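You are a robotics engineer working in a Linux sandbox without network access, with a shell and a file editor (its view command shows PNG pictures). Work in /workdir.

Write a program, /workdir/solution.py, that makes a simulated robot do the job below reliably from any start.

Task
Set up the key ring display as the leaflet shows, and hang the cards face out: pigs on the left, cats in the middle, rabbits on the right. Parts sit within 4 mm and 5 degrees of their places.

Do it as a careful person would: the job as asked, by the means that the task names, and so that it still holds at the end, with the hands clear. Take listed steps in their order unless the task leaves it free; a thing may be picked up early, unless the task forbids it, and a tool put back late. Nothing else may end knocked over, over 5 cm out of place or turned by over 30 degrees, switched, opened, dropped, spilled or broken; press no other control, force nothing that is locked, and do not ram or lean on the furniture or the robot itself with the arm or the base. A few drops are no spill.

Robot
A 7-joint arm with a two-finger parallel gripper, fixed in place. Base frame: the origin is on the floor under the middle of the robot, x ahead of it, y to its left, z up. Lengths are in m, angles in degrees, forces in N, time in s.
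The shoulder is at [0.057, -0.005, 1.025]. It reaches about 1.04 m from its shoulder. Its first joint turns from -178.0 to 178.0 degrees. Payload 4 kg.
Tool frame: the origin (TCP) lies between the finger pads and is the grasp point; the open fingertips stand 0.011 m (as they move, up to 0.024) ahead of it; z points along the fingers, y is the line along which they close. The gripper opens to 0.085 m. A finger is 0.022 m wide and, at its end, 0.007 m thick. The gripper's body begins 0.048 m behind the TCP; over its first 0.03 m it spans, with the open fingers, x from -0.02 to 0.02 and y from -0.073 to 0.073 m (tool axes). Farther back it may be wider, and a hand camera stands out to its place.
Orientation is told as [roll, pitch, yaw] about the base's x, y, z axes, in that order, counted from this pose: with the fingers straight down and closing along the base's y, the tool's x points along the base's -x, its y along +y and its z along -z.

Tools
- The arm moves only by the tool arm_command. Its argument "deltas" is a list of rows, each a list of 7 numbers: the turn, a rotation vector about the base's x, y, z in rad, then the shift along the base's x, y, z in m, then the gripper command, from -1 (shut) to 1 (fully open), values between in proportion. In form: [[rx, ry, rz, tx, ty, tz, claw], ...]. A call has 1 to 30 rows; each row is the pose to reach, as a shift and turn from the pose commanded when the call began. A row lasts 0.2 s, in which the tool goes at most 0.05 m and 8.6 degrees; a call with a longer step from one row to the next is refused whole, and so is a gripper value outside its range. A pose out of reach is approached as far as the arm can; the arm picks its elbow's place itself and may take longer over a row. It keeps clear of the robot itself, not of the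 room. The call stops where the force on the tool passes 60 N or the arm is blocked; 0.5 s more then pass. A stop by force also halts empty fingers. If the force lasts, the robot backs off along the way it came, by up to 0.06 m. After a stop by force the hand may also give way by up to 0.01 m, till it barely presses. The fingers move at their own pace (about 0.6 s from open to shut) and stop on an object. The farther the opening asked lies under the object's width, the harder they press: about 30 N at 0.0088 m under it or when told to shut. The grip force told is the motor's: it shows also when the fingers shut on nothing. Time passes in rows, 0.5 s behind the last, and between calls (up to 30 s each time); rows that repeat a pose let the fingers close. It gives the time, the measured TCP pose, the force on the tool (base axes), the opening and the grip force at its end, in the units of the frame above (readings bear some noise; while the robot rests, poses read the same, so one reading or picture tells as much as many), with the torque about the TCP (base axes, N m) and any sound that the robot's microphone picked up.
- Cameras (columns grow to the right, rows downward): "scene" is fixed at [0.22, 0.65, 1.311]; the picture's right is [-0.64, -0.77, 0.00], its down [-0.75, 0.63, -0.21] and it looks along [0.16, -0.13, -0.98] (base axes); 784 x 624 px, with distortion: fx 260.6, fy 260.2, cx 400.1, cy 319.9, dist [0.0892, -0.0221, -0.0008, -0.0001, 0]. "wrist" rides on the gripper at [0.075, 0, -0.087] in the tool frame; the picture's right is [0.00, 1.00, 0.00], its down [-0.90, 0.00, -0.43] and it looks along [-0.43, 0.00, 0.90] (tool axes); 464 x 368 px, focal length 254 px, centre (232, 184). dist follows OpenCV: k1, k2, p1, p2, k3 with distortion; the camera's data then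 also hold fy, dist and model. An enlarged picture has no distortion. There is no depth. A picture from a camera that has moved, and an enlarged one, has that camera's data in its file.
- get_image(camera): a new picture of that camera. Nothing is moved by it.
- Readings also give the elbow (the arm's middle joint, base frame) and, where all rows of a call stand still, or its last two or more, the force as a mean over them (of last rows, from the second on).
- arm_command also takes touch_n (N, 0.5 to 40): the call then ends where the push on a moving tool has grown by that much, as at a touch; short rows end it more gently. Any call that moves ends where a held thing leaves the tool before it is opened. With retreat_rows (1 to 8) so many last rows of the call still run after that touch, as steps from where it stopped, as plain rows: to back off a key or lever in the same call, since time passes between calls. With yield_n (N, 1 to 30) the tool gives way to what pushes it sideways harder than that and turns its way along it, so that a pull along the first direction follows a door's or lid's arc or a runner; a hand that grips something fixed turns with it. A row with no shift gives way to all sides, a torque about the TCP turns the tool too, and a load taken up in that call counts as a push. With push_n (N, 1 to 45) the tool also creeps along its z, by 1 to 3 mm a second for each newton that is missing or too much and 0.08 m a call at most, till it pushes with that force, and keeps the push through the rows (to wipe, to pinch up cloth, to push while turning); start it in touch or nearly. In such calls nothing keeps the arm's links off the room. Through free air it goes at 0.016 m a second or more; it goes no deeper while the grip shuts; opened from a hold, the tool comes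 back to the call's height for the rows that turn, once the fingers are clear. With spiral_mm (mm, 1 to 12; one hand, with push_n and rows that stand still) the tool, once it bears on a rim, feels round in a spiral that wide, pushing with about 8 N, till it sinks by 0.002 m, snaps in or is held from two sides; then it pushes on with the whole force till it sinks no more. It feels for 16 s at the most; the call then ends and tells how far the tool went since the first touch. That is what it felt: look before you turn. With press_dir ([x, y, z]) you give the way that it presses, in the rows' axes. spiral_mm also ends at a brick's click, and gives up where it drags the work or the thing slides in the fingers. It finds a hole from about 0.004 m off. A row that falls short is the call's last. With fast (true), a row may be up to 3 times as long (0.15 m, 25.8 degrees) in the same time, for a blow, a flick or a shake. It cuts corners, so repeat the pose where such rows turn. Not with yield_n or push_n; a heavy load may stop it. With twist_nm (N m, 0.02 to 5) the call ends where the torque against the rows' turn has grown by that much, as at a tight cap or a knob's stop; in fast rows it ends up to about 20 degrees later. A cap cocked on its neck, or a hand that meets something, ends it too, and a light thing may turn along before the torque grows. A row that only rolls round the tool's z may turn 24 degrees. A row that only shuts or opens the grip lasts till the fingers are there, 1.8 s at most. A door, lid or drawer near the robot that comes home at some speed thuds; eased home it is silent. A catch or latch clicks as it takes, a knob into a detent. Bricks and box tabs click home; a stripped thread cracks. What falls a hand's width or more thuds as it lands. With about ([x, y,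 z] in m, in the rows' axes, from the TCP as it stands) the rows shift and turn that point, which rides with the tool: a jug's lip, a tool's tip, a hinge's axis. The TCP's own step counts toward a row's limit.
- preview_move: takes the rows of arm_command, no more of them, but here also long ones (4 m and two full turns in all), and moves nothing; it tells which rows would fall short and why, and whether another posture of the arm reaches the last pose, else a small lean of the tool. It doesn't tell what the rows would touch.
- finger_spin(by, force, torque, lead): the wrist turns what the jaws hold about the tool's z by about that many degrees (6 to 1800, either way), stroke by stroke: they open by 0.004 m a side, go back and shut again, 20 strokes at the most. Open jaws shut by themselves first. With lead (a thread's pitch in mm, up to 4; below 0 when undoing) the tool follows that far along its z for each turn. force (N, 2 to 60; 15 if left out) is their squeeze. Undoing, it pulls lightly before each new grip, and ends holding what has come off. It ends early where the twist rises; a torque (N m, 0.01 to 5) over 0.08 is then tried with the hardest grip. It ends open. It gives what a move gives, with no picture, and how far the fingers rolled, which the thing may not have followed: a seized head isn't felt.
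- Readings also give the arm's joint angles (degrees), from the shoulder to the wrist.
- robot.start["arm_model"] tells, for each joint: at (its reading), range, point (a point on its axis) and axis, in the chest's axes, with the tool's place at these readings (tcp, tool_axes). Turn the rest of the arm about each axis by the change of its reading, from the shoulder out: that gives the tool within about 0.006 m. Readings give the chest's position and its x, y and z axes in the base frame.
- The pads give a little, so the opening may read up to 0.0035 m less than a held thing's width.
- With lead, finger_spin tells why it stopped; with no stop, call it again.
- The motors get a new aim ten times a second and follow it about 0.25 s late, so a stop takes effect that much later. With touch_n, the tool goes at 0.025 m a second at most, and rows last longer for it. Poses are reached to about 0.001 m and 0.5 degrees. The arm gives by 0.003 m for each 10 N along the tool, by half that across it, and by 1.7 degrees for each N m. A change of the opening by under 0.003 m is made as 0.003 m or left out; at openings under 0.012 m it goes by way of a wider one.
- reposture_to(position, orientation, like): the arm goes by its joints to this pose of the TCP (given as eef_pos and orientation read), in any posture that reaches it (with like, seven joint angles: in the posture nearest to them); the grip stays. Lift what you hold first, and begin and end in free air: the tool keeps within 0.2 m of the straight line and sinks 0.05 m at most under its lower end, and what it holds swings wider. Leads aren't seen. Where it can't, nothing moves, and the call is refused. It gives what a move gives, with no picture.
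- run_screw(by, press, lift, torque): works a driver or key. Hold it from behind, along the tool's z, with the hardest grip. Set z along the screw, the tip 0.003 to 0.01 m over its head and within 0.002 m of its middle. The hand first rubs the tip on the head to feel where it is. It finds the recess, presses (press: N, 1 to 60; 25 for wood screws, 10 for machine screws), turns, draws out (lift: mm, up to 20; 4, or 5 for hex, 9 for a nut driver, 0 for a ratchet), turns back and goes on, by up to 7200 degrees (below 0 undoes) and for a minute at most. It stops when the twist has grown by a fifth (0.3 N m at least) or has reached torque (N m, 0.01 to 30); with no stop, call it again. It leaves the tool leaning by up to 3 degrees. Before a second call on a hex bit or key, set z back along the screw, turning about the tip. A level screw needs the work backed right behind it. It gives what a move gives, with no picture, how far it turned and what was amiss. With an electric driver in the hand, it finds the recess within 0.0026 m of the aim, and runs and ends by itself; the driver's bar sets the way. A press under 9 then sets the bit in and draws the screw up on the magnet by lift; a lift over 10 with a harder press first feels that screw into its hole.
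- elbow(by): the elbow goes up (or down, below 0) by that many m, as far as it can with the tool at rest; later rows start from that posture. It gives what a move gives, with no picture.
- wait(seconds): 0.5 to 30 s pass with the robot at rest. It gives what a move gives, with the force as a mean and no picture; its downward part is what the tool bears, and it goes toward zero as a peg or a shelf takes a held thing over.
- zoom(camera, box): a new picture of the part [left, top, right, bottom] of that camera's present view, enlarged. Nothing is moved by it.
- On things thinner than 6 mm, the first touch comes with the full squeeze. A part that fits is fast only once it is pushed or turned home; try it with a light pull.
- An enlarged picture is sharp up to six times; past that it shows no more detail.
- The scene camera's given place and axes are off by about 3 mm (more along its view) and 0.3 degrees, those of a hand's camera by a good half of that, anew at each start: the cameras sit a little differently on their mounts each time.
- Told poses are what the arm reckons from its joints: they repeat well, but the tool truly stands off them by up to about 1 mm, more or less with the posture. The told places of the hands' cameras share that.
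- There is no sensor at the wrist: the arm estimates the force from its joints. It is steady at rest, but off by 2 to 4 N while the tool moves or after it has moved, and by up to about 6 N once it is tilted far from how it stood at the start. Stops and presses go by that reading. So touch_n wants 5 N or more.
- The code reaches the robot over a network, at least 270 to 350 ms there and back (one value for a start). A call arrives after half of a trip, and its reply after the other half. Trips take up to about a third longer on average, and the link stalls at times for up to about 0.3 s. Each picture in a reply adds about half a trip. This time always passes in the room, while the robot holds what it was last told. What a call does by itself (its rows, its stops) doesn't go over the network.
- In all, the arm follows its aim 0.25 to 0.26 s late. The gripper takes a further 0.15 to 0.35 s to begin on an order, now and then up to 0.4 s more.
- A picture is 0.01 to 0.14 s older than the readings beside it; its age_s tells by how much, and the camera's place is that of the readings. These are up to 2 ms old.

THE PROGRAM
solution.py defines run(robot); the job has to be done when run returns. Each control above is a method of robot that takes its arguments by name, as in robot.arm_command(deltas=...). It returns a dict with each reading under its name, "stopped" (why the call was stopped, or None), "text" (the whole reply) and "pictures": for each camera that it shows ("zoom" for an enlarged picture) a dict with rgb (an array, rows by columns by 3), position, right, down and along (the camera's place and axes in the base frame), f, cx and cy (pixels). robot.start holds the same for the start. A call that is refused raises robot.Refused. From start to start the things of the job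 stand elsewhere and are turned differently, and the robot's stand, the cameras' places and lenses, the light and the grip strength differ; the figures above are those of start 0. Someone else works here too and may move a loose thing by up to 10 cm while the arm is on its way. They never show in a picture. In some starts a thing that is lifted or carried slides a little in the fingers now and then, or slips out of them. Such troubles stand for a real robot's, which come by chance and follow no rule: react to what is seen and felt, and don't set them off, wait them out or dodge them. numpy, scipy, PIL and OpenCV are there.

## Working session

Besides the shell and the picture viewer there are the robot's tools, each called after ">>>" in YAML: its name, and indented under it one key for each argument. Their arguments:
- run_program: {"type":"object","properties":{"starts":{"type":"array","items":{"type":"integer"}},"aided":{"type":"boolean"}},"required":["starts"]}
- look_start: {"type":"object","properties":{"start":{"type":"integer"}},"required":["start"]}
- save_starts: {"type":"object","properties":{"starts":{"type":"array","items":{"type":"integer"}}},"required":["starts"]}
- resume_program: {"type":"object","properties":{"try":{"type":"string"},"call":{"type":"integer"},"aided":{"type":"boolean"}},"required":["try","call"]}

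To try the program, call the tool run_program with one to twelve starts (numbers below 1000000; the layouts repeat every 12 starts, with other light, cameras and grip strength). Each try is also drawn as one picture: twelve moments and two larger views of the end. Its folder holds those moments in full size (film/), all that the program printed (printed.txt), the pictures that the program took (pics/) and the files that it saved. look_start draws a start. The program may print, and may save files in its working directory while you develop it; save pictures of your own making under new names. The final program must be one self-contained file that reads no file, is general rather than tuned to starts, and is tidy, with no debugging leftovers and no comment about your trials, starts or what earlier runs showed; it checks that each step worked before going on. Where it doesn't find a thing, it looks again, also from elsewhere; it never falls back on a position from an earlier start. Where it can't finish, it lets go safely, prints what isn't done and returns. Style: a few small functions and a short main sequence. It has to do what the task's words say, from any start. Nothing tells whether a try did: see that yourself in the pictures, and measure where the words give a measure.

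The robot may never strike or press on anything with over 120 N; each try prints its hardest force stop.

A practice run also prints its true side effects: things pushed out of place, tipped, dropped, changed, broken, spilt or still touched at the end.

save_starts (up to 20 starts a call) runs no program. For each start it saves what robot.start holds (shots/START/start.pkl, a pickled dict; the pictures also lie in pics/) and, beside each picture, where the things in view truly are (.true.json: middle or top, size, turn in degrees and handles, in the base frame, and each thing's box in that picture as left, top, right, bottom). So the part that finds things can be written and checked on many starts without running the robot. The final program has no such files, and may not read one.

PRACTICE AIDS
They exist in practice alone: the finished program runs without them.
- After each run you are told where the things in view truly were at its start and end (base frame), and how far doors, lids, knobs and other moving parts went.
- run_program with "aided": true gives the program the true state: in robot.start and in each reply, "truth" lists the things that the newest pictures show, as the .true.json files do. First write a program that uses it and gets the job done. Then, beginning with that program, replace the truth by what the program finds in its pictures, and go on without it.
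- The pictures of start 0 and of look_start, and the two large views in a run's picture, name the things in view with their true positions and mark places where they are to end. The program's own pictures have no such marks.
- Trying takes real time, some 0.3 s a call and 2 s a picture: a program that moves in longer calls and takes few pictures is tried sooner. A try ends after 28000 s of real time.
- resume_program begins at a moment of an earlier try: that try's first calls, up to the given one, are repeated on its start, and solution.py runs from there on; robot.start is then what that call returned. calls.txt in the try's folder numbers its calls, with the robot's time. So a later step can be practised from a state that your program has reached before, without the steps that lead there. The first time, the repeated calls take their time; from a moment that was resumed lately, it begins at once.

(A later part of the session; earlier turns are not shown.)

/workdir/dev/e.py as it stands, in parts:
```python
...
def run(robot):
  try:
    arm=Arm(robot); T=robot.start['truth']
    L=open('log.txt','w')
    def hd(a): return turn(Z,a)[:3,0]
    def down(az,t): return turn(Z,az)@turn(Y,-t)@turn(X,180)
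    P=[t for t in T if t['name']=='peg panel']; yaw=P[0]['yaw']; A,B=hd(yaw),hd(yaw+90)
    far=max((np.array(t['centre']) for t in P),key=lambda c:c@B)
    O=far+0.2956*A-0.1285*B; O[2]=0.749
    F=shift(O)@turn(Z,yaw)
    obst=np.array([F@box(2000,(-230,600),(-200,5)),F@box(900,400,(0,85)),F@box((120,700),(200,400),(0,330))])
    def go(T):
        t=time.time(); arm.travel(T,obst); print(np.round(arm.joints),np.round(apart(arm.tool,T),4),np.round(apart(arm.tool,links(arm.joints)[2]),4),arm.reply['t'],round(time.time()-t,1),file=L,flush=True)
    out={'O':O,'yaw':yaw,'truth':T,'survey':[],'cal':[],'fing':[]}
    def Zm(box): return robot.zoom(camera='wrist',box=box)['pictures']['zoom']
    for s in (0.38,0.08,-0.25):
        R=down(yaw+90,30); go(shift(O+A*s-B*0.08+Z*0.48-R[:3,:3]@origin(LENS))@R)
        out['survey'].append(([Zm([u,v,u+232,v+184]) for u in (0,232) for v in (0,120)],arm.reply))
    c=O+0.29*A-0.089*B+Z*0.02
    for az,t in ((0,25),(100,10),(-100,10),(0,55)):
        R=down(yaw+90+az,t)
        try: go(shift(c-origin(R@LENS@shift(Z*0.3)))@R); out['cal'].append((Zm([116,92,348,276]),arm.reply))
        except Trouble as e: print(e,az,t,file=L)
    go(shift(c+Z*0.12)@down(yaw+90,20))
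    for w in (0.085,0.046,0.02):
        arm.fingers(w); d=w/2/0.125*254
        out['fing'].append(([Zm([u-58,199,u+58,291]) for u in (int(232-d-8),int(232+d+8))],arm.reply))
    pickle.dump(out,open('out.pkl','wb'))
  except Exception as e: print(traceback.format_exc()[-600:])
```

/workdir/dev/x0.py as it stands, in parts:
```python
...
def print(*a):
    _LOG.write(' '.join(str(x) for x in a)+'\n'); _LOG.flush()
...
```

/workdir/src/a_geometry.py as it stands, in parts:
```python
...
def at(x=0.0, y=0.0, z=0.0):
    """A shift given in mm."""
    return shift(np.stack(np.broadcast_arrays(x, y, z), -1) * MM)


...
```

View /workdir/tmp/a.png

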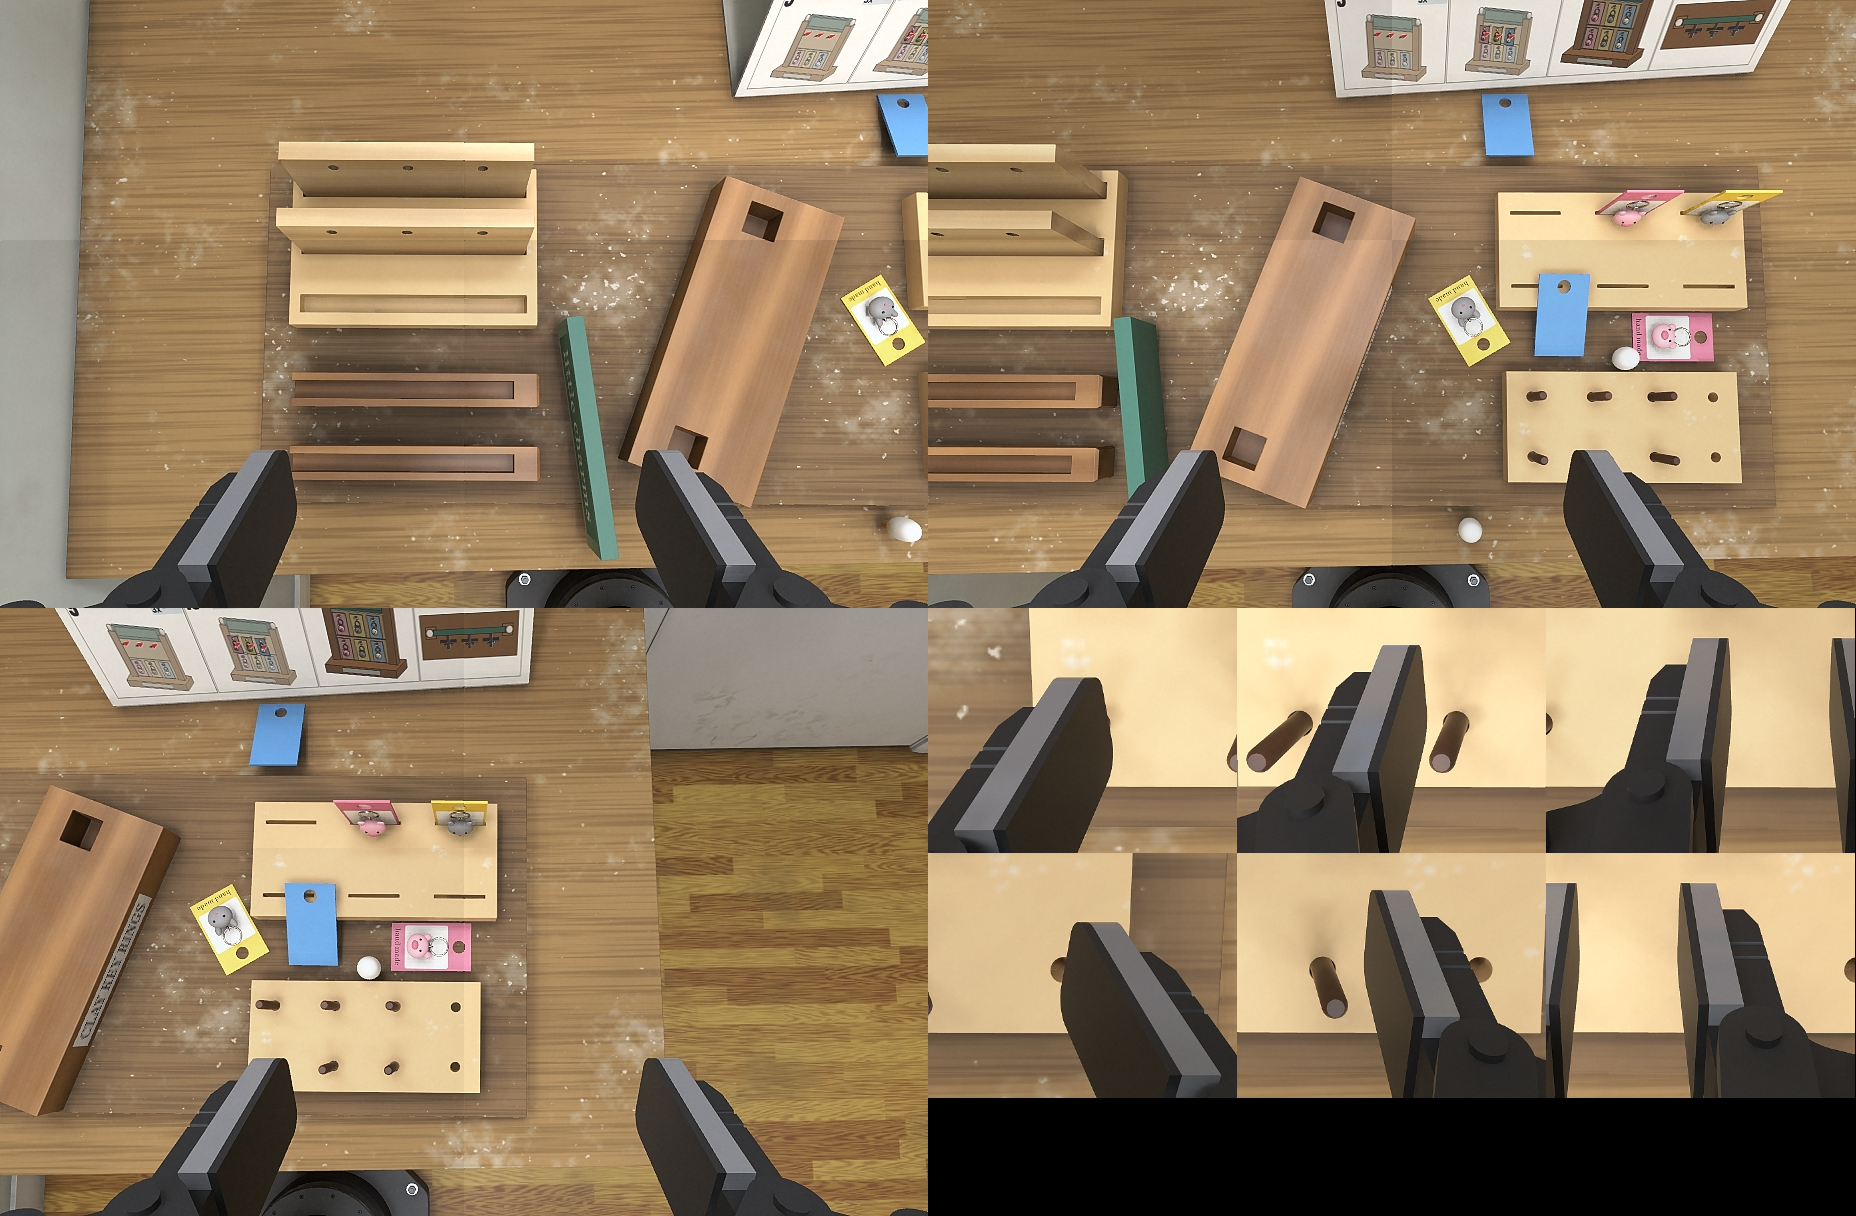

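```bash
cd /workdir && python3 - <<'EOF'
p='dev/e.py'; s=open(p).read()
s=s.replace("-B*0.08+Z*0.48","-B*0.11+Z*0.48")
s=s.replace("((0,25),(100,10),(-100,10),(0,55))","((0,25),(90,10),(-90,10))")
s=s.replace("    pickle.dump","    out['scene']=robot.start['pictures']['scene']\n    pickle.dump")
open(p,'w').write(s)
EOF
cat src/a_* src/b_* src/c_* dev/e.py > solution.py
```

```text
(no output)
```

>>> run_program:
  starts: [120,121,122,123,124,125,126,127,128,129,131]
  aided: true

```text
start 120: the program ran to its end; ended at 60 s after 32 calls; force stops 0; side effects: none; picture: runs/014_start120/film.png
truly, at the start (base frame, m): display plinth middle [0.401, 0.472, 0.764], turned -133.0 degrees; grooved post middle [0.021, 0.632, 0.764], turned -1.0 degrees; grooved post middle [0.066, 0.679, 0.764], turned -1.0 degrees; peg panel middle [0.193, 0.821, 0.797], turned -43.0 degrees; dark wooden peg middle [0.428, 0.336, 0.78], turned -43.0 degrees; pig key ring card middle [0.608, 0.504, 0.754], turned -9.0 degrees; dark wooden peg middle [0.468, 0.299, 0.78], turned -43.0 degrees; cat key ring card middle [0.704, 0.333, 0.761], turned -110.0 degrees; dark wooden peg middle [0.508, 0.261, 0.78], turned -43.0 degrees; rabbit key ring card middle [0.545, 0.451, 0.792], turned -43.0 degrees; peg panel middle [0.155, 0.781, 0.797], turned -43.0 degrees; dark wooden peg middle [0.391, 0.297, 0.78], turned -43.0 degrees; pig key ring card middle [0.619, 0.279, 0.774], turned -31.0 degrees; dark wooden peg middle [0.431, 0.259, 0.78], turned -43.0 degrees; cat key ring card middle [0.497, 0.4, 0.792], turned -43.0 degrees; dark wooden peg middle [0.471, 0.222, 0.78], turned -43.0 degrees
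truly, at the end (base frame, m): display plinth middle [0.401, 0.472, 0.764], turned -133.0 degrees; grooved post middle [0.021, 0.632, 0.764], turned -1.0 degrees; grooved post middle [0.066, 0.679, 0.764], turned -1.0 degrees; peg panel middle [0.193, 0.821, 0.797], turned -43.0 degrees; dark wooden peg middle [0.428, 0.336, 0.78], turned -43.0 degrees; pig key ring card middle [0.608, 0.504, 0.754], turned -9.0 degrees; dark wooden peg middle [0.468, 0.299, 0.78], turned -43.0 degrees; cat key ring card middle [0.704, 0.333, 0.761], turned -110.0 degrees; dark wooden peg middle [0.508, 0.261, 0.78], turned -43.0 degrees; rabbit key ring card middle [0.545, 0.451, 0.792], turned -43.0 degrees; peg panel middle [0.155, 0.781, 0.797], turned -43.0 degrees; dark wooden peg middle [0.391, 0.297, 0.78], turned -43.0 degrees; pig key ring card middle [0.619, 0.279, 0.774], turned -31.0 degrees; dark wooden peg middle [0.431, 0.259, 0.78], turned -43.0 degrees; cat key ring card middle [0.497, 0.4, 0.792], turned -43.0 degrees; dark wooden peg middle [0.471, 0.222, 0.78], turned -43.0 degrees

start 121: the program ran to its end; ended at 59 s after 31 calls; force stops 0; side effects: none; picture: runs/014_start121/film.png
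truly, at the start (base frame, m): display plinth middle [0.483, 0.574, 0.764], turned -134.0 degrees; grooved post middle [0.074, 0.601, 0.764], turned 37.0 degrees; grooved post middle [0.121, 0.646, 0.764], turned 37.0 degrees; peg panel middle [0.257, 0.779, 0.797], turned -47.0 degrees; dark wooden peg middle [0.461, 0.281, 0.78], turned -47.0 degrees; pig key ring card middle [0.622, 0.402, 0.764], turned -47.0 degrees; dark wooden peg middle [0.499, 0.241, 0.78], turned -47.0 degrees; cat key ring card middle [0.695, 0.272, 0.792], turned -47.0 degrees; dark wooden peg middle [0.537, 0.201, 0.78], turned -47.0 degrees; rabbit key ring card middle [0.585, 0.388, 0.792], turned -47.0 degrees; peg panel middle [0.217, 0.742, 0.797], turned -47.0 degrees; dark wooden peg middle [0.422, 0.244, 0.78], turned -47.0 degrees; pig key ring card middle [0.624, 0.192, 0.756], turned 48.0 degrees; dark wooden peg middle [0.46, 0.204, 0.78], turned -47.0 degrees; cat key ring card middle [0.554, 0.408, 0.779], turned 52.0 degrees; dark wooden peg middle [0.498, 0.164, 0.78], turned -47.0 degrees
truly, at the end (base frame, m): display plinth middle [0.483, 0.574, 0.764], turned -134.0 degrees; grooved post middle [0.074, 0.601, 0.764], turned 37.0 degrees; grooved post middle [0.121, 0.646, 0.764], turned 37.0 degrees; peg panel middle [0.257, 0.779, 0.797], turned -47.0 degrees; dark wooden peg middle [0.461, 0.281, 0.78], turned -47.0 degrees; pig key ring card middle [0.622, 0.402, 0.764], turned -47.0 degrees; dark wooden peg middle [0.499, 0.241, 0.78], turned -47.0 degrees; cat key ring card middle [0.695, 0.272, 0.792], turned -47.0 degrees; dark wooden peg middle [0.537, 0.201, 0.78], turned -47.0 degrees; rabbit key ring card middle [0.585, 0.388, 0.792], turned -47.0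 degrees; peg panel middle [0.217, 0.742, 0.797], turned -47.0 degrees; dark wooden peg middle [0.422, 0.244, 0.78], turned -47.0 degrees; pig key ring card middle [0.624, 0.192, 0.756], turned 48.0 degrees; dark wooden peg middle [0.46, 0.204, 0.78], turned -47.0 degrees; cat key ring card middle [0.554, 0.408, 0.779], turned 52.0 degrees; dark wooden peg middle [0.498, 0.164, 0.78], turned -47.0 degrees

start 122: the program ran to its end; ended at 64 s after 32 calls; force stops 0; side effects: none; picture: runs/014_start122/film.png
truly, at the start (base frame, m): display plinth middle [0.329, 0.518, 0.764], turned -45.0 degrees; grooved post middle [-0.006, 0.593, 0.764], turned 37.0 degrees; grooved post middle [0.04, 0.639, 0.764], turned 37.0 degrees; peg panel middle [0.171, 0.777, 0.797], turned -45.0 degrees; dark wooden peg middle [0.392, 0.286, 0.78], turned -45.0 degrees; pig key ring card middle [0.569, 0.34, 0.792], turned -45.0 degrees; dark wooden peg middle [0.431, 0.247, 0.78], turned -45.0 degrees; cat key ring card middle [0.702, 0.295, 0.756], turned -131.0 degrees; dark wooden peg middle [0.47, 0.208, 0.78], turned -45.0 degrees; rabbit key ring card middle [0.512, 0.397, 0.792], turned -45.0 degrees; peg panel middle [0.132, 0.738, 0.797], turned -45.0 degrees; dark wooden peg middle [0.354, 0.248, 0.78], turned -45.0 degrees; pig key ring card middle [0.594, 0.196, 0.786], turned 118.0 degrees; dark wooden peg middle [0.393, 0.209, 0.78], turned -45.0 degrees; cat key ring card middle [0.463, 0.347, 0.792], turned -45.0 degrees; dark wooden peg middle [0.432, 0.17, 0.78], turned -45.0 degrees
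truly, at the end (base frame, m): display plinth middle [0.329, 0.518, 0.764], turned -45.0 degrees; grooved post middle [-0.006, 0.593, 0.764], turned 37.0 degrees; grooved post middle [0.04, 0.639, 0.764], turned 37.0 degrees; peg panel middle [0.171, 0.777, 0.797], turned -45.0 degrees; dark wooden peg middle [0.392, 0.286, 0.78], turned -45.0 degrees; pig key ring card middle [0.569, 0.34, 0.792], turned -45.0 degrees; dark wooden peg middle [0.431, 0.247, 0.78], turned -45.0 degrees; cat key ring card middle [0.702, 0.295, 0.756], turned -131.0 degrees; dark wooden peg middle [0.47, 0.208, 0.78], turned -45.0 degrees; rabbit key ring card middle [0.512, 0.397, 0.792], turned -45.0 degrees; peg panel middle [0.132, 0.738, 0.797], turned -45.0 degrees; dark wooden peg middle [0.354, 0.248, 0.78], turned -45.0 degrees; pig key ring card middle [0.594, 0.196, 0.786], turned 118.0 degrees; dark wooden peg middle [0.393, 0.209, 0.78], turned -45.0 degrees; cat key ring card middle [0.463, 0.347, 0.792], turned -45.0 degrees; dark wooden peg middle [0.432, 0.17, 0.78], turned -45.0 degrees

start 123: the program ran to its end; ended at 59 s after 31 calls; force stops 0; side effects: none; picture: runs/014_start123/film.png
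truly, at the start (base frame, m): display plinth middle [0.225, 0.602, 0.764], turned -129.0 degrees; grooved post middle [-0.015, 0.682, 0.764], turned -155.0 degrees; grooved post middle [0.032, 0.726, 0.764], turned -155.0 degrees; peg panel middle [0.167, 0.86, 0.797], turned -47.0 degrees; dark wooden peg middle [0.373, 0.363, 0.78], turned -47.0 degrees; pig key ring card middle [0.551, 0.412, 0.792], turned -47.0 degrees; dark wooden peg middle [0.41, 0.323, 0.78], turned -47.0 degrees; cat key ring card middle [0.616, 0.309, 0.76], turned -149.0 degrees; dark wooden peg middle [0.448, 0.283, 0.78], turned -47.0 degrees; rabbit key ring card middle [0.496, 0.47, 0.792], turned -47.0 degrees; peg panel middle [0.127, 0.822, 0.797], turned -47.0 degrees; dark wooden peg middle [0.333, 0.326, 0.78], turned -47.0 degrees; pig key ring card middle [0.559, 0.203, 0.754], turned -57.0 degrees; dark wooden peg middle [0.371, 0.286, 0.78], turned -47.0 degrees; cat key ring card middle [0.451, 0.401, 0.761], turned 144.0 degrees; dark wooden peg middle [0.409, 0.246, 0.78], turned -47.0 degrees
truly, at the end (base frame, m): display plinth middle [0.225, 0.602, 0.764], turned -129.0 degrees; grooved post middle [-0.015, 0.682, 0.764], turned -155.0 degrees; grooved post middle [0.032, 0.726, 0.764], turned -155.0 degrees; peg panel middle [0.167, 0.86, 0.797], turned -47.0 degrees; dark wooden peg middle [0.373, 0.363, 0.78], turned -47.0 degrees; pig key ring card middle [0.551, 0.412, 0.792], turned -47.0 degrees; dark wooden peg middle [0.41, 0.323, 0.78], turned -47.0 degrees; cat key ring card middle [0.616, 0.309, 0.76], turned -149.0 degrees; dark wooden peg middle [0.448, 0.283, 0.78], turned -47.0 degrees; rabbit key ring card middle [0.496, 0.47, 0.792], turned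 -47.0 degrees; peg panel middle [0.127, 0.822, 0.797], turned -47.0 degrees; dark wooden peg middle [0.333, 0.326, 0.78], turned -47.0 degrees; pig key ring card middle [0.559, 0.203, 0.754], turned -57.0 degrees; dark wooden peg middle [0.371, 0.286, 0.78], turned -47.0 degrees; cat key ring card middle [0.451, 0.401, 0.761], turned 144.0 degrees; dark wooden peg middle [0.409, 0.246, 0.78], turned -47.0 degrees

start 124: the program ran to its end; ended at 62 s after 31 calls; force stops 0; side effects: none; picture: runs/014_start124/film.png
truly, at the start (base frame, m): display plinth middle [0.263, 0.42, 0.764], turned -156.0 degrees; grooved post middle [0.004, 0.569, 0.764], turned -117.0 degrees; grooved post middle [0.05, 0.615, 0.764], turned -117.0 degrees; peg panel middle [0.18, 0.753, 0.797], turned -44.0 degrees; dark wooden peg middle [0.403, 0.264, 0.78], turned -44.0 degrees; pig key ring card middle [0.58, 0.319, 0.792], turned -44.0 degrees; dark wooden peg middle [0.443, 0.225, 0.78], turned -44.0 degrees; cat key ring card middle [0.681, 0.322, 0.755], turned -45.0 degrees; dark wooden peg middle [0.481, 0.186, 0.78], turned -45.0 degrees; rabbit key ring card middle [0.564, 0.376, 0.761], turned -35.0 degrees; peg panel middle [0.142, 0.714, 0.797], turned -44.0 degrees; dark wooden peg middle [0.366, 0.225, 0.78], turned -44.0 degrees; pig key ring card middle [0.664, 0.205, 0.756], turned 136.0 degrees; dark wooden peg middle [0.405, 0.186, 0.78], turned -44.0 degrees; cat key ring card middle [0.474, 0.325, 0.792], turned -44.0 degrees; dark wooden peg middle [0.444, 0.148, 0.78], turned -44.0 degrees
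truly, at the end (base frame, m): display plinth middle [0.263, 0.42, 0.764], turned -156.0 degrees; grooved post middle [0.004, 0.569, 0.764], turned -117.0 degrees; grooved post middle [0.05, 0.615, 0.764], turned -117.0 degrees; peg panel middle [0.18, 0.753, 0.797], turned -44.0 degrees; dark wooden peg middle [0.403, 0.264, 0.78], turned -44.0 degrees; pig key ring card middle [0.58, 0.319, 0.792], turned -44.0 degrees; dark wooden peg middle [0.443, 0.225, 0.78], turned -44.0 degrees; cat key ring card middle [0.681, 0.322, 0.755], turned -45.0 degrees; dark wooden peg middle [0.481, 0.186, 0.78], turned -45.0 degrees; rabbit key ring card middle [0.564, 0.376, 0.761], turned -35.0 degrees; peg panel middle [0.142, 0.714, 0.797], turned -44.0 degrees; dark wooden peg middle [0.366, 0.225, 0.78], turned -44.0 degrees; pig key ring card middle [0.664, 0.205, 0.756], turned 136.0 degrees; dark wooden peg middle [0.405, 0.186, 0.78], turned -44.0 degrees; cat key ring card middle [0.474, 0.325, 0.792], turned -44.0 degrees; rabbit key ring card middle [0.517, 0.204, 0.759], turned -56.0 degrees

start 125: the program ran to its end; ended at 61 s after 32 calls; force stops 0; side effects: none; picture: runs/014_start125/film.png
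truly, at the start (base frame, m): display plinth middle [0.286, 0.607, 0.764], turned -52.0 degrees; grooved post middle [-0.094, 0.618, 0.764], turned 43.0 degrees; grooved post middle [-0.048, 0.665, 0.764], turned 43.0 degrees; peg panel middle [0.081, 0.804, 0.797], turned -44.0 degrees; dark wooden peg middle [0.308, 0.316, 0.78], turned -44.0 degrees; pig key ring card middle [0.528, 0.421, 0.756], turned 28.0 degrees; dark wooden peg middle [0.348, 0.278, 0.78], turned -44.0 degrees; cat key ring card middle [0.549, 0.351, 0.761], turned -44.0 degrees; dark wooden peg middle [0.387, 0.24, 0.78], turned -44.0 degrees; rabbit key ring card middle [0.427, 0.428, 0.792], turned -44.0 degrees; peg panel middle [0.043, 0.765, 0.797], turned -44.0 degrees; dark wooden peg middle [0.27, 0.277, 0.78], turned -44.0 degrees; pig key ring card middle [0.596, 0.229, 0.744], turned 73.0 degrees; dark wooden peg middle [0.31, 0.239, 0.78], turned -44.0 degrees; cat key ring card middle [0.378, 0.378, 0.792], turned -44.0 degrees; dark wooden peg middle [0.35, 0.201, 0.78], turned -44.0 degrees
truly, at the end (base frame, m): display plinth middle [0.286, 0.607, 0.764], turned -52.0 degrees; grooved post middle [-0.094, 0.618, 0.764], turned 43.0 degrees; grooved post middle [-0.048, 0.665, 0.764], turned 43.0 degrees; peg panel middle [0.081, 0.804, 0.797], turned -44.0 degrees; dark wooden peg middle [0.308, 0.316, 0.78], turned -44.0 degrees; pig key ring card middle [0.528, 0.421, 0.756], turned 28.0 degrees; dark wooden peg middle [0.348, 0.278, 0.78], turned -44.0 degrees; cat key ring card middle [0.549, 0.351, 0.761], turned -44.0 degrees; dark wooden peg middle [0.387, 0.24, 0.78], turned -44.0 degrees; rabbit key ring card middle [0.427, 0.428, 0.792], turned -44.0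 degrees; peg panel middle [0.043, 0.765, 0.797], turned -44.0 degrees; dark wooden peg middle [0.27, 0.277, 0.78], turned -44.0 degrees; pig key ring card middle [0.596, 0.229, 0.744], turned 73.0 degrees; dark wooden peg middle [0.31, 0.239, 0.78], turned -44.0 degrees; cat key ring card middle [0.378, 0.378, 0.792], turned -44.0 degrees; rabbit key ring card middle [0.436, 0.322, 0.792], turned -44.0 degrees

start 126: the program ran to its end; ended at 59 s after 31 calls; force stops 0; side effects: none; picture: runs/014_start126/film.png
truly, at the start (base frame, m): display plinth middle [0.303, 0.579, 0.764], turned -142.0 degrees; grooved post middle [-0.006, 0.63, 0.764], turned 41.0 degrees; grooved post middle [0.042, 0.674, 0.764], turned 41.0 degrees; peg panel middle [0.181, 0.803, 0.797], turned -48.0 degrees; dark wooden peg middle [0.373, 0.301, 0.78], turned -48.0 degrees; pig key ring card middle [0.61, 0.384, 0.756], turned 54.0 degrees; dark wooden peg middle [0.41, 0.26, 0.78], turned -48.0 degrees; cat key ring card middle [0.647, 0.373, 0.748], turned -137.0 degrees; dark wooden peg middle [0.447, 0.219, 0.78], turned -48.0 degrees; rabbit key ring card middle [0.521, 0.473, 0.756], turned 53.0 degrees; peg panel middle [0.14, 0.767, 0.797], turned -48.0 degrees; dark wooden peg middle [0.333, 0.265, 0.78], turned -48.0 degrees; pig key ring card middle [0.555, 0.238, 0.792], turned -48.0 degrees; dark wooden peg middle [0.37, 0.224, 0.78], turned -48.0 degrees; cat key ring card middle [0.448, 0.357, 0.792], turned -48.0 degrees; dark wooden peg middle [0.406, 0.183, 0.78], turned -48.0 degrees
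truly, at the end (base frame, m): display plinth middle [0.303, 0.579, 0.764], turned -142.0 degrees; grooved post middle [-0.006, 0.63, 0.764], turned 41.0 degrees; grooved post middle [0.042, 0.674, 0.764], turned 41.0 degrees; peg panel middle [0.181, 0.803, 0.797], turned -48.0 degrees; dark wooden peg middle [0.373, 0.301, 0.78], turned -48.0 degrees; pig key ring card middle [0.61, 0.384, 0.756], turned 54.0 degrees; dark wooden peg middle [0.41, 0.26, 0.78], turned -48.0 degrees; cat key ring card middle [0.647, 0.373, 0.748], turned -137.0 degrees; dark wooden peg middle [0.447, 0.219, 0.78], turned -48.0 degrees; rabbit key ring card middle [0.521, 0.473, 0.756], turned 53.0 degrees; peg panel middle [0.14, 0.767, 0.797], turned -48.0 degrees; dark wooden peg middle [0.333, 0.265, 0.78], turned -48.0 degrees; pig key ring card middle [0.555, 0.238, 0.792], turned -48.0 degrees; dark wooden peg middle [0.37, 0.224, 0.78], turned -48.0 degrees; cat key ring card middle [0.448, 0.357, 0.792], turned -48.0 degrees; dark wooden peg middle [0.406, 0.183, 0.78], turned -48.0 degrees

start 127: the program ran to its end; ended at 65 s after 37 calls; force stops 0; side effects: none; picture: runs/014_start127/film.png
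truly, at the start (base frame, m): display plinth middle [0.218, 0.622, 0.764], turned 50.0 degrees; grooved post middle [-0.046, 0.648, 0.764], turned 49.0 degrees; grooved post middle [0.0, 0.694, 0.764], turned 49.0 degrees; peg panel middle [0.132, 0.832, 0.797], turned -45.0 degrees; dark wooden peg middle [0.35, 0.34, 0.78], turned -45.0 degrees; pig key ring card middle [0.565, 0.523, 0.744], turned 129.0 degrees; dark wooden peg middle [0.389, 0.301, 0.78], turned -45.0 degrees; cat key ring card middle [0.66, 0.358, 0.756], turned 21.0 degrees; dark wooden peg middle [0.428, 0.262, 0.78], turned -45.0 degrees; rabbit key ring card middle [0.471, 0.45, 0.792], turned -45.0 degrees; peg panel middle [0.093, 0.793, 0.797], turned -45.0 degrees; dark wooden peg middle [0.312, 0.302, 0.78], turned -45.0 degrees; pig key ring card middle [0.478, 0.261, 0.76], turned -66.0 degrees; dark wooden peg middle [0.351, 0.263, 0.78], turned -45.0 degrees; cat key ring card middle [0.338, 0.417, 0.756], turned 93.0 degrees; dark wooden peg middle [0.39, 0.224, 0.78], turned -45.0 degrees
truly, at the end (base frame, m): display plinth middle [0.218, 0.622, 0.764], turned 50.0 degrees; grooved post middle [-0.046, 0.648, 0.764], turned 49.0 degrees; grooved post middle [0.0, 0.694, 0.764], turned 49.0 degrees; peg panel middle [0.132, 0.832, 0.797], turned -45.0 degrees; dark wooden peg middle [0.35, 0.34, 0.78], turned -45.0 degrees; pig key ring card middle [0.565, 0.523, 0.744], turned 129.0 degrees; dark wooden peg middle [0.389, 0.301, 0.78], turned -45.0 degrees; cat key ring card middle [0.66, 0.358, 0.756], turned 21.0 degrees; dark wooden peg middle [0.428, 0.262, 0.78], turned -45.0 degrees; rabbit key ring card middle [0.471, 0.45, 0.792], turned -45.0 degrees; peg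 panel middle [0.093, 0.793, 0.797], turned -45.0 degrees; dark wooden peg middle [0.312, 0.302, 0.78], turned -45.0 degrees; pig key ring card middle [0.478, 0.261, 0.76], turned -66.0 degrees; dark wooden peg middle [0.351, 0.263, 0.78], turned -45.0 degrees; cat key ring card middle [0.338, 0.417, 0.756], turned 93.0 degrees; dark wooden peg middle [0.39, 0.224, 0.78], turned -45.0 degrees

start 128: the program ran to its end; ended at 62 s after 32 calls; force stops 0; side effects: none; picture: runs/014_start128/film.png
truly, at the start (base frame, m): display plinth middle [0.226, 0.388, 0.764], turned -135.0 degrees; grooved post middle [-0.028, 0.565, 0.764], turned -127.0 degrees; grooved post middle [0.019, 0.61, 0.764], turned -127.0 degrees; peg panel middle [0.153, 0.744, 0.797], turned -46.0 degrees; dark wooden peg middle [0.361, 0.247, 0.78], turned -46.0 degrees; pig key ring card middle [0.657, 0.308, 0.746], turned 124.0 degrees; dark wooden peg middle [0.399, 0.207, 0.78], turned -46.0 degrees; cat key ring card middle [0.686, 0.247, 0.755], turned 20.0 degrees; dark wooden peg middle [0.437, 0.167, 0.78], turned -46.0 degrees; rabbit key ring card middle [0.508, 0.374, 0.761], turned -75.0 degrees; peg panel middle [0.114, 0.706, 0.797], turned -46.0 degrees; dark wooden peg middle [0.322, 0.21, 0.78], turned -46.0 degrees; pig key ring card middle [0.595, 0.132, 0.753], turned 135.0 degrees; dark wooden peg middle [0.36, 0.17, 0.78], turned -46.0 degrees; cat key ring card middle [0.417, 0.307, 0.761], turned 154.0 degrees; dark wooden peg middle [0.398, 0.13, 0.78], turned -46.0 degrees
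truly, at the end (base frame, m): display plinth middle [0.226, 0.388, 0.764], turned -135.0 degrees; grooved post middle [-0.028, 0.565, 0.764], turned -127.0 degrees; grooved post middle [0.019, 0.61, 0.764], turned -127.0 degrees; peg panel middle [0.153, 0.744, 0.797], turned -46.0 degrees; dark wooden peg middle [0.361, 0.247, 0.78], turned -46.0 degrees; pig key ring card middle [0.657, 0.308, 0.746], turned 124.0 degrees; dark wooden peg middle [0.399, 0.207, 0.78], turned -46.0 degrees; cat key ring card middle [0.686, 0.247, 0.755], turned 20.0 degrees; dark wooden peg middle [0.437, 0.167, 0.78], turned -46.0 degrees; rabbit key ring card middle [0.508, 0.374, 0.761], turned -75.0 degrees; peg panel middle [0.114, 0.706, 0.797], turned -46.0 degrees; dark wooden peg middle [0.322, 0.21, 0.78], turned -46.0 degrees; pig key ring card middle [0.595, 0.132, 0.753], turned 135.0 degrees; dark wooden peg middle [0.36, 0.17, 0.78], turned -46.0 degrees; cat key ring card middle [0.417, 0.307, 0.761], turned 154.0 degrees; dark wooden peg middle [0.398, 0.13, 0.78], turned -46.0 degrees

start 129: the program ran to its end; ended at 59 s after 31 calls; force stops 0; side effects: none; picture: runs/014_start129/film.png
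truly, at the start (base frame, m): display plinth middle [0.262, 0.524, 0.764], turned -161.0 degrees; grooved post middle [-0.046, 0.659, 0.764], turned -48.0 degrees; grooved post middle [0.001, 0.705, 0.764], turned -48.0 degrees; peg panel middle [0.133, 0.841, 0.797], turned -45.0 degrees; dark wooden peg middle [0.349, 0.348, 0.78], turned -45.0 degrees; pig key ring card middle [0.618, 0.462, 0.744], turned 114.0 degrees; dark wooden peg middle [0.388, 0.309, 0.78], turned -45.0 degrees; cat key ring card middle [0.583, 0.344, 0.792], turned -45.0 degrees; dark wooden peg middle [0.426, 0.27, 0.78], turned -45.0 degrees; rabbit key ring card middle [0.476, 0.54, 0.756], turned 62.0 degrees; peg panel middle [0.094, 0.803, 0.797], turned -45.0 degrees; dark wooden peg middle [0.311, 0.31, 0.78], turned -45.0 degrees; pig key ring card middle [0.533, 0.295, 0.792], turned -45.0 degrees; dark wooden peg middle [0.349, 0.271, 0.78], turned -45.0 degrees; cat key ring card middle [0.421, 0.409, 0.792], turned -45.0 degrees; dark wooden peg middle [0.388, 0.232, 0.78], turned -45.0 degrees
truly, at the end (base frame, m): display plinth middle [0.262, 0.524, 0.764], turned -161.0 degrees; grooved post middle [-0.046, 0.659, 0.764], turned -48.0 degrees; grooved post middle [0.001, 0.705, 0.764], turned -48.0 degrees; peg panel middle [0.133, 0.841, 0.797], turned -45.0 degrees; dark wooden peg middle [0.349, 0.348, 0.78], turned -45.0 degrees; pig key ring card middle [0.618, 0.462, 0.744], turned 114.0 degrees; dark wooden peg middle [0.388, 0.309, 0.78], turned -45.0 degrees; cat key ring card middle [0.583, 0.344, 0.792], turned -45.0 degrees; dark wooden peg middle [0.426, 0.27, 0.78], turned -45.0 degrees; rabbit key ring card middle [0.476, 0.54, 0.756], turned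 62.0 degrees; peg panel middle [0.094, 0.803, 0.797], turned -45.0 degrees; dark wooden peg middle [0.311, 0.31, 0.78], turned -45.0 degrees; pig key ring card middle [0.533, 0.295, 0.792], turned -45.0 degrees; dark wooden peg middle [0.349, 0.271, 0.78], turned -45.0 degrees; cat key ring card middle [0.421, 0.409, 0.792], turned -45.0 degrees; rabbit key ring card middle [0.477, 0.352, 0.792], turned -45.0 degrees

start 131: the program ran to its end; ended at 64 s after 32 calls; force stops 0; side effects: none; picture: runs/014_start131/film.png
truly, at the start (base frame, m): display plinth middle [0.28, 0.413, 0.764], turned 83.0 degrees; grooved post middle [-0.04, 0.547, 0.764], turned -25.0 degrees; grooved post middle [0.004, 0.594, 0.764], turned -25.0 degrees; peg panel middle [0.131, 0.736, 0.797], turned -43.0 degrees; dark wooden peg middle [0.366, 0.252, 0.78], turned -43.0 degrees; pig key ring card middle [0.542, 0.312, 0.792], turned -43.0 degrees; dark wooden peg middle [0.407, 0.214, 0.78], turned -43.0 degrees; cat key ring card middle [0.632, 0.312, 0.756], turned 37.0 degrees; dark wooden peg middle [0.447, 0.177, 0.78], turned -43.0 degrees; rabbit key ring card middle [0.547, 0.409, 0.755], turned -157.0 degrees; peg panel middle [0.093, 0.696, 0.797], turned -43.0 degrees; dark wooden peg middle [0.33, 0.212, 0.78], turned -43.0 degrees; pig key ring card middle [0.649, 0.197, 0.754], turned 146.0 degrees; dark wooden peg middle [0.37, 0.175, 0.78], turned -43.0 degrees; cat key ring card middle [0.436, 0.315, 0.792], turned -43.0 degrees; dark wooden peg middle [0.41, 0.137, 0.78], turned -43.0 degrees
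truly, at the end (base frame, m): display plinth middle [0.28, 0.413, 0.764], turned 83.0 degrees; grooved post middle [-0.04, 0.547, 0.764], turned -25.0 degrees; grooved post middle [0.004, 0.594, 0.764], turned -25.0 degrees; peg panel middle [0.131, 0.736, 0.797], turned -43.0 degrees; dark wooden peg middle [0.366, 0.252, 0.78], turned -43.0 degrees; pig key ring card middle [0.542, 0.312, 0.792], turned -43.0 degrees; dark wooden peg middle [0.407, 0.214, 0.78], turned -43.0 degrees; cat key ring card middle [0.632, 0.312, 0.756], turned 37.0 degrees; dark wooden peg middle [0.447, 0.177, 0.78], turned -43.0 degrees; rabbit key ring card middle [0.547, 0.409, 0.755], turned -157.0 degrees; peg panel middle [0.093, 0.696, 0.797], turned -43.0 degrees; dark wooden peg middle [0.33, 0.212, 0.78], turned -43.0 degrees; pig key ring card middle [0.649, 0.197, 0.754], turned 146.0 degrees; dark wooden peg middle [0.37, 0.175, 0.78], turned -43.0 degrees; cat key ring card middle [0.436, 0.315, 0.792], turned -43.0 degrees; rabbit key ring card middle [0.494, 0.26, 0.792], turned -43.0 degrees
```

```bash
cd /workdir; ls runs/014*/out.pkl; grep -l "no way" runs/014*/log.txt; cat runs/014_start120/log.txt
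```

```text
runs/014_start120/out.pkl
runs/014_start121/out.pkl
runs/014_start122/out.pkl
runs/014_start123/out.pkl
runs/014_start124/out.pkl
runs/014_start125/out.pkl
runs/014_start126/out.pkl
runs/014_start127/out.pkl
runs/014_start128/out.pkl
runs/014_start129/out.pkl
runs/014_start131/out.pkl
[ 10.   6.   1.  95. -22.  57.  46.] [3.000e-04 3.318e-01] [0.0007 0.0756] 7.0 2.6
[ 58.  -2.  -6. 104.  11.  50. -22.] [0.0004 0.2236] [0.0005 0.1812] 13.5 1.6
[ 88.  29. -27.  66.  40.  76. -70.] [0.0006 0.2001] [0.0012 0.0437] 19.0 1.4
[ 24.  13.  -1. 116. -18.  29.  35.] [0.0007 0.1468] [0.0008 0.0657] 27.5 2.2
[ 29.  30.   1.  84. -11.  70. 113.] [0.0005 0.1414] [0.0005 0.0719] 32.9 1.8
[ 37.  28.   1.  87.  10.  64. -84.] [2.000e-04 2.386e-01] [0.0009 0.0755] 44.3 3.4
[ 26.  24.  -3. 112. -13.  25.  29.] [0.0006 0.3147] [0.0011 0.0355] 51.5 2.1
```

```bash
cd /workdir
cat > dev/data.py <<'EOF'
import pickle,numpy as np
def load(k): return pickle.load(open('/workdir/runs/'+('013_start10' if k==10 else f'014_start{120+k}')+'/out.pkl','rb'))
def stitch(tiles):
    im=np.zeros((608,928,3),np.uint8)
    for t in tiles:
        u=int(round(464-t['cx'])); v=int(round(368-t['cy'])); im[v:v+368,u:u+464]=t['rgb']
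    return im
EOF
cat > tmp/v.py <<'EOF'
import sys,cv2,numpy as np
sys.path.insert(0,'dev'); from data import *
I=[]
for k in range(12):
    im=stitch(load(k)['survey'][1][0])[0:540,60:928].copy(); cv2.putText(im,str(k),(5,40),0,1.3,(255,255,0),3); I.append(cv2.resize(im,(660,410),interpolation=cv2.INTER_AREA))
cv2.imwrite('tmp/a.png',np.vstack([np.hstack(I[i:i+3]) for i in range(0,12,3)])[...,::-1])
EOF
python3 tmp/v.py
```

```text
(no output)
```

View /workdir/tmp/a.png

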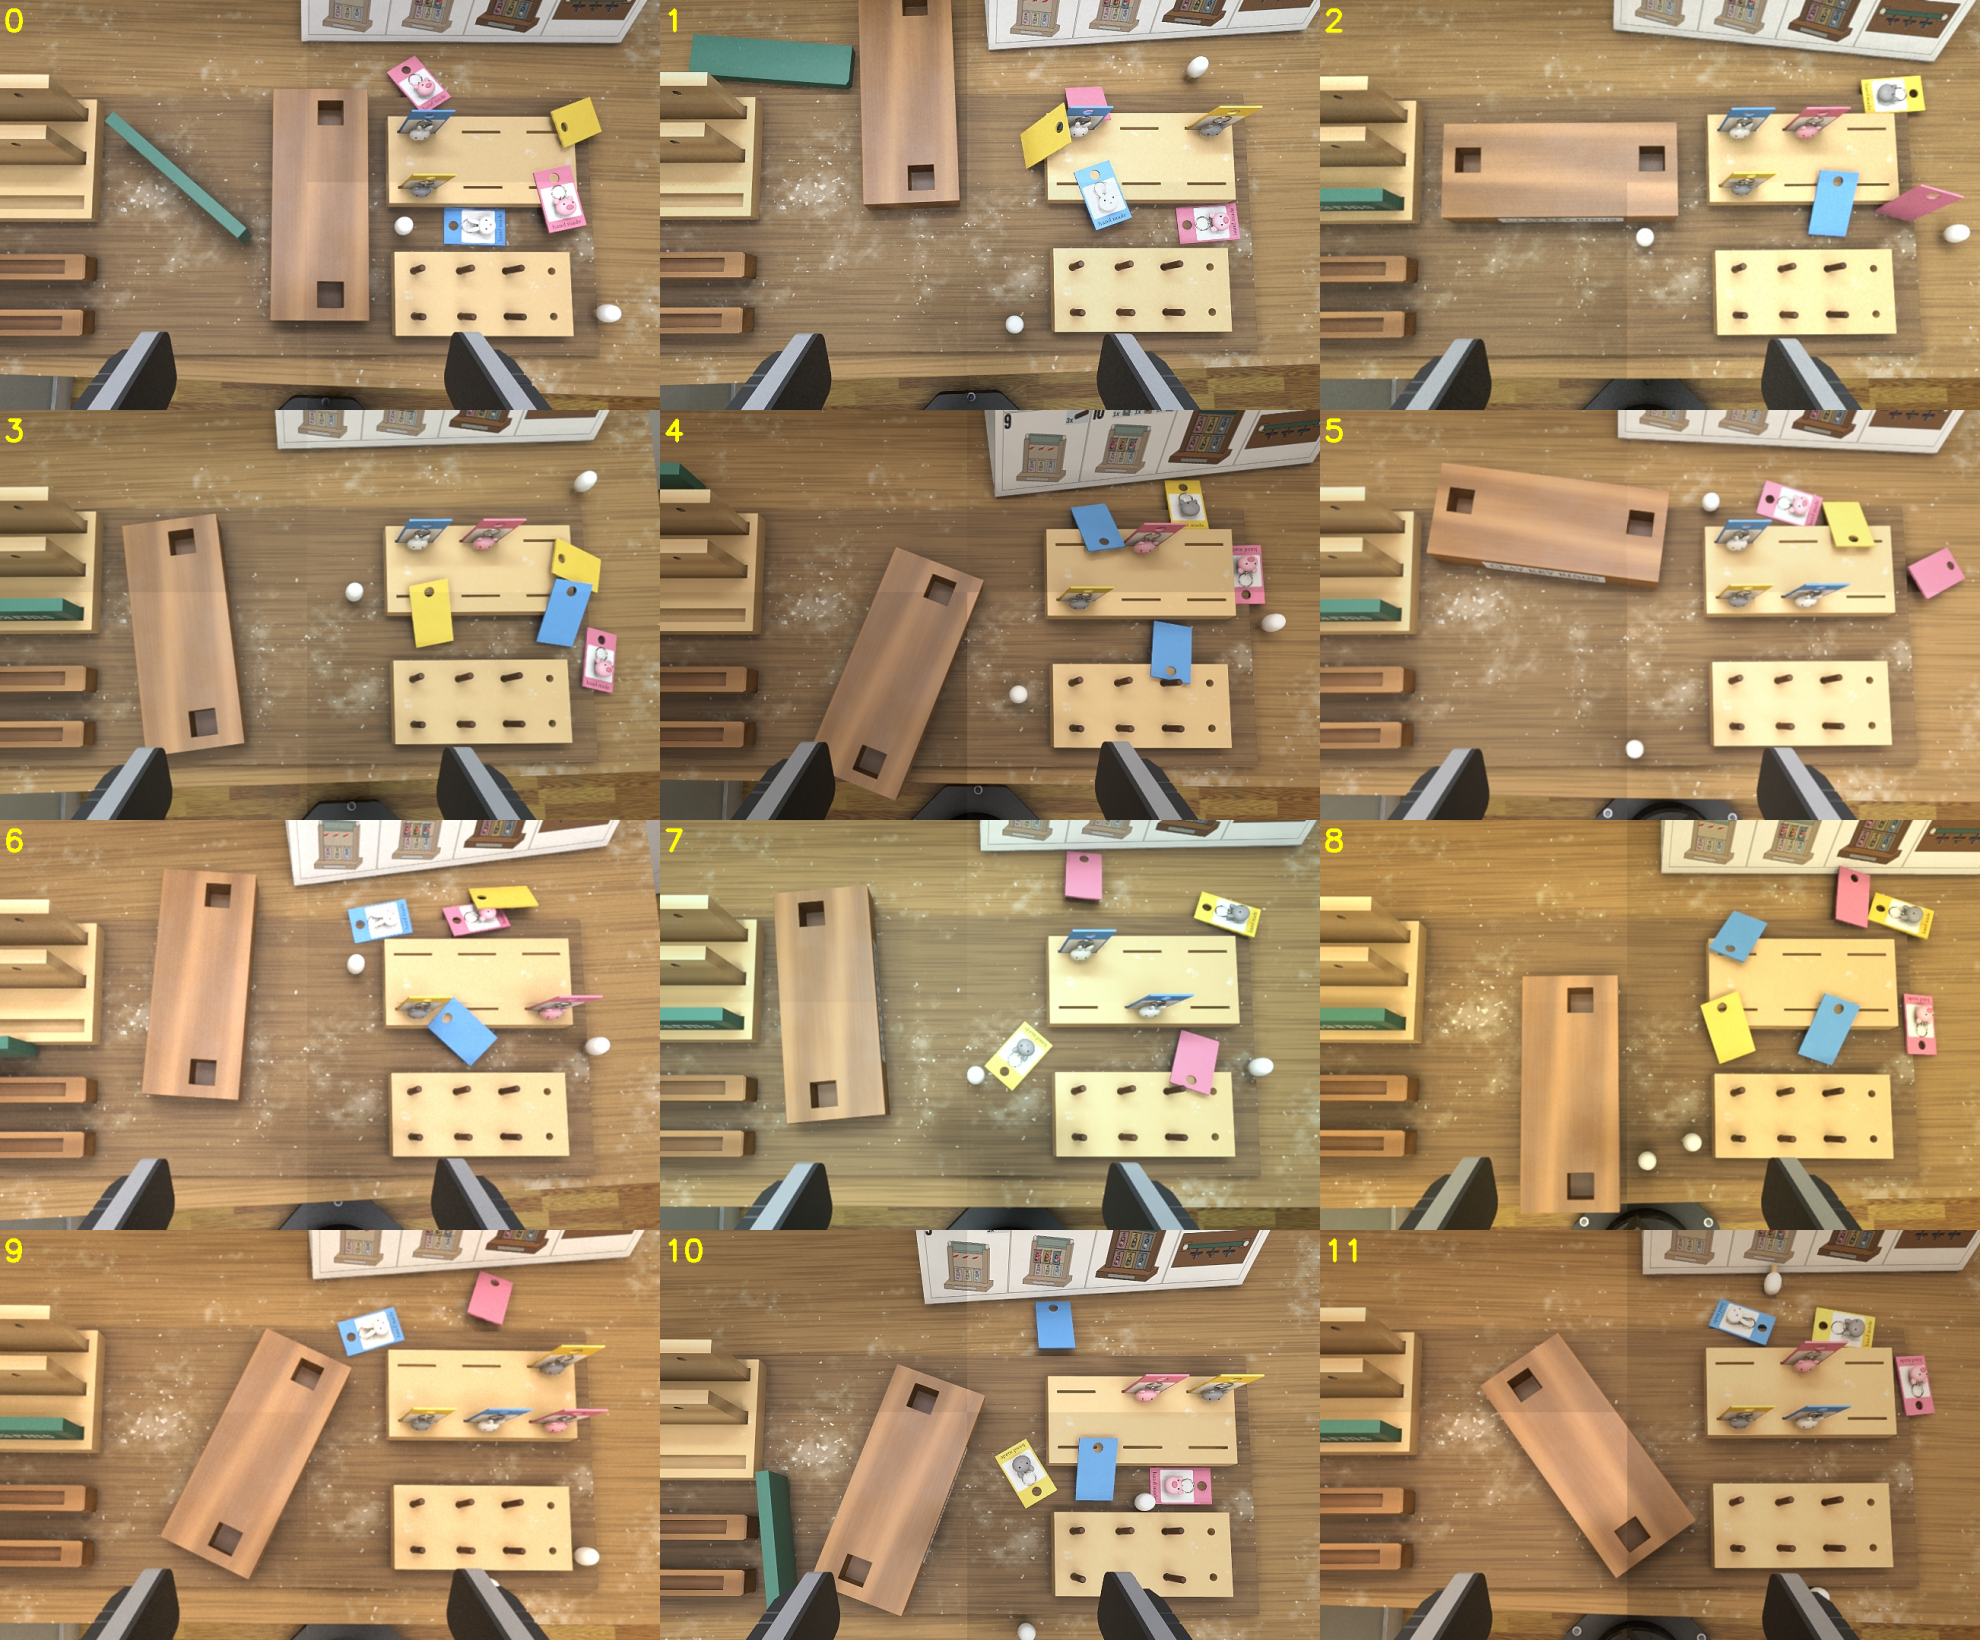

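```bash
cd /workdir && cat > tmp/c.py <<'EOF'
import sys,cv2,numpy as np
sys.path.insert(0,'dev'); from data import *
I=[]
for k in range(12):
    o=load(k); F=[]
    for tiles,r in o['survey']:
        im=stitch(tiles)[:450]; l=np.log(cv2.GaussianBlur(im,(0,0),1).astype(np.float32)+6); F.append(l)
    l=np.concatenate(F).reshape(-1,3); c=np.stack([l[:,0]-l[:,1],l[:,2]-l[:,1],l[:,1]],1)
    m=np.median(c,0); print(k,np.round(m,2),[np.round(np.median(f[...,0]-f[...,1]),2) for f in F],[np.round(np.median(f[...,1]),2) for f in F])
    c-=m
    rgb=np.exp(l)-6
    u=np.clip(((c[:,0]+0.9)/1.6*480).astype(int),0,479); v=np.clip(((c[:,1]+0.8)/1.9*400).astype(int),0,399)
    H=np.zeros((400,480)); np.add.at(H,(v,u),1); C=np.zeros((400,480,3)); np.add.at(C,(v,u),rgb); C/=np.maximum(H,1)[...,None]
    C=(C/np.maximum(C.max(2,keepdims=True),1)*255*np.clip(np.log(H+1)/3.5,0,1)[...,None]).astype(np.uint8)
    for t in np.arange(-0.8,1.11,0.2):
        x=int((t+0.9)/1.6*480); y=int((t+0.8)/1.9*400)
        if x<480: C[::4,x]=90 if abs(t)>.01 else 200
        if y<400: C[y,::4]=90 if abs(t)>.01 else 200
    I.append(C)
cv2.imwrite('tmp/a.png',np.vstack([np.hstack(I[i:i+4]) for i in range(0,12,4)])[...,::-1])
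EOF
python3 tmp/c.py
```

```text
0 [ 0.18 -0.25  4.88] [np.float32(0.19), np.float32(0.18), np.float32(0.19)] [np.float32(4.81), np.float32(4.91), np.float32(4.91)]
1 [ 0.17 -0.25  4.91] [np.float32(0.17), np.float32(0.17), np.float32(0.17)] [np.float32(4.84), np.float32(4.96), np.float32(4.91)]
2 [ 0.17 -0.29  4.93] [np.float32(0.18), np.float32(0.17), np.float32(0.17)] [np.float32(4.88), np.float32(4.99), np.float32(4.93)]
3 [ 0.17 -0.28  4.85] [np.float32(0.18), np.float32(0.17), np.float32(0.18)] [np.float32(4.79), np.float32(4.91), np.float32(4.88)]
4 [ 0.23 -0.31  4.69] [np.float32(0.23), np.float32(0.22), np.float32(0.23)] [np.float32(4.66), np.float32(4.7), np.float32(4.7)]
5 [ 0.2  -0.3   4.98] [np.float32(0.2), np.float32(0.2), np.float32(0.21)] [np.float32(4.97), np.float32(5.0), np.float32(4.98)]
6 [ 0.21 -0.28  4.98] [np.float32(0.21), np.float32(0.21), np.float32(0.21)] [np.float32(4.96), np.float32(5.03), np.float32(4.96)]
7 [ 0.1  -0.28  4.99] [np.float32(0.1), np.float32(0.1), np.float32(0.11)] [np.float32(4.88), np.float32(5.04), np.float32(5.02)]
8 [ 0.24 -0.47  4.96] [np.float32(0.24), np.float32(0.24), np.float32(0.24)] [np.float32(4.96), np.float32(4.98), np.float32(4.94)]
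9 [ 0.26 -0.35  4.97] [np.float32(0.26), np.float32(0.26), np.float32(0.26)] [np.float32(5.0), np.float32(4.98), np.float32(4.94)]
10 [ 0.21 -0.28  4.89] [np.float32(0.21), np.float32(0.2), np.float32(0.21)] [np.float32(4.88), np.float32(4.88), np.float32(4.91)]
11 [ 0.28 -0.39  4.78] [np.float32(0.28), np.float32(0.28), np.float32(0.28)] [np.float32(4.77), np.float32(4.8), np.float32(4.76)]
```

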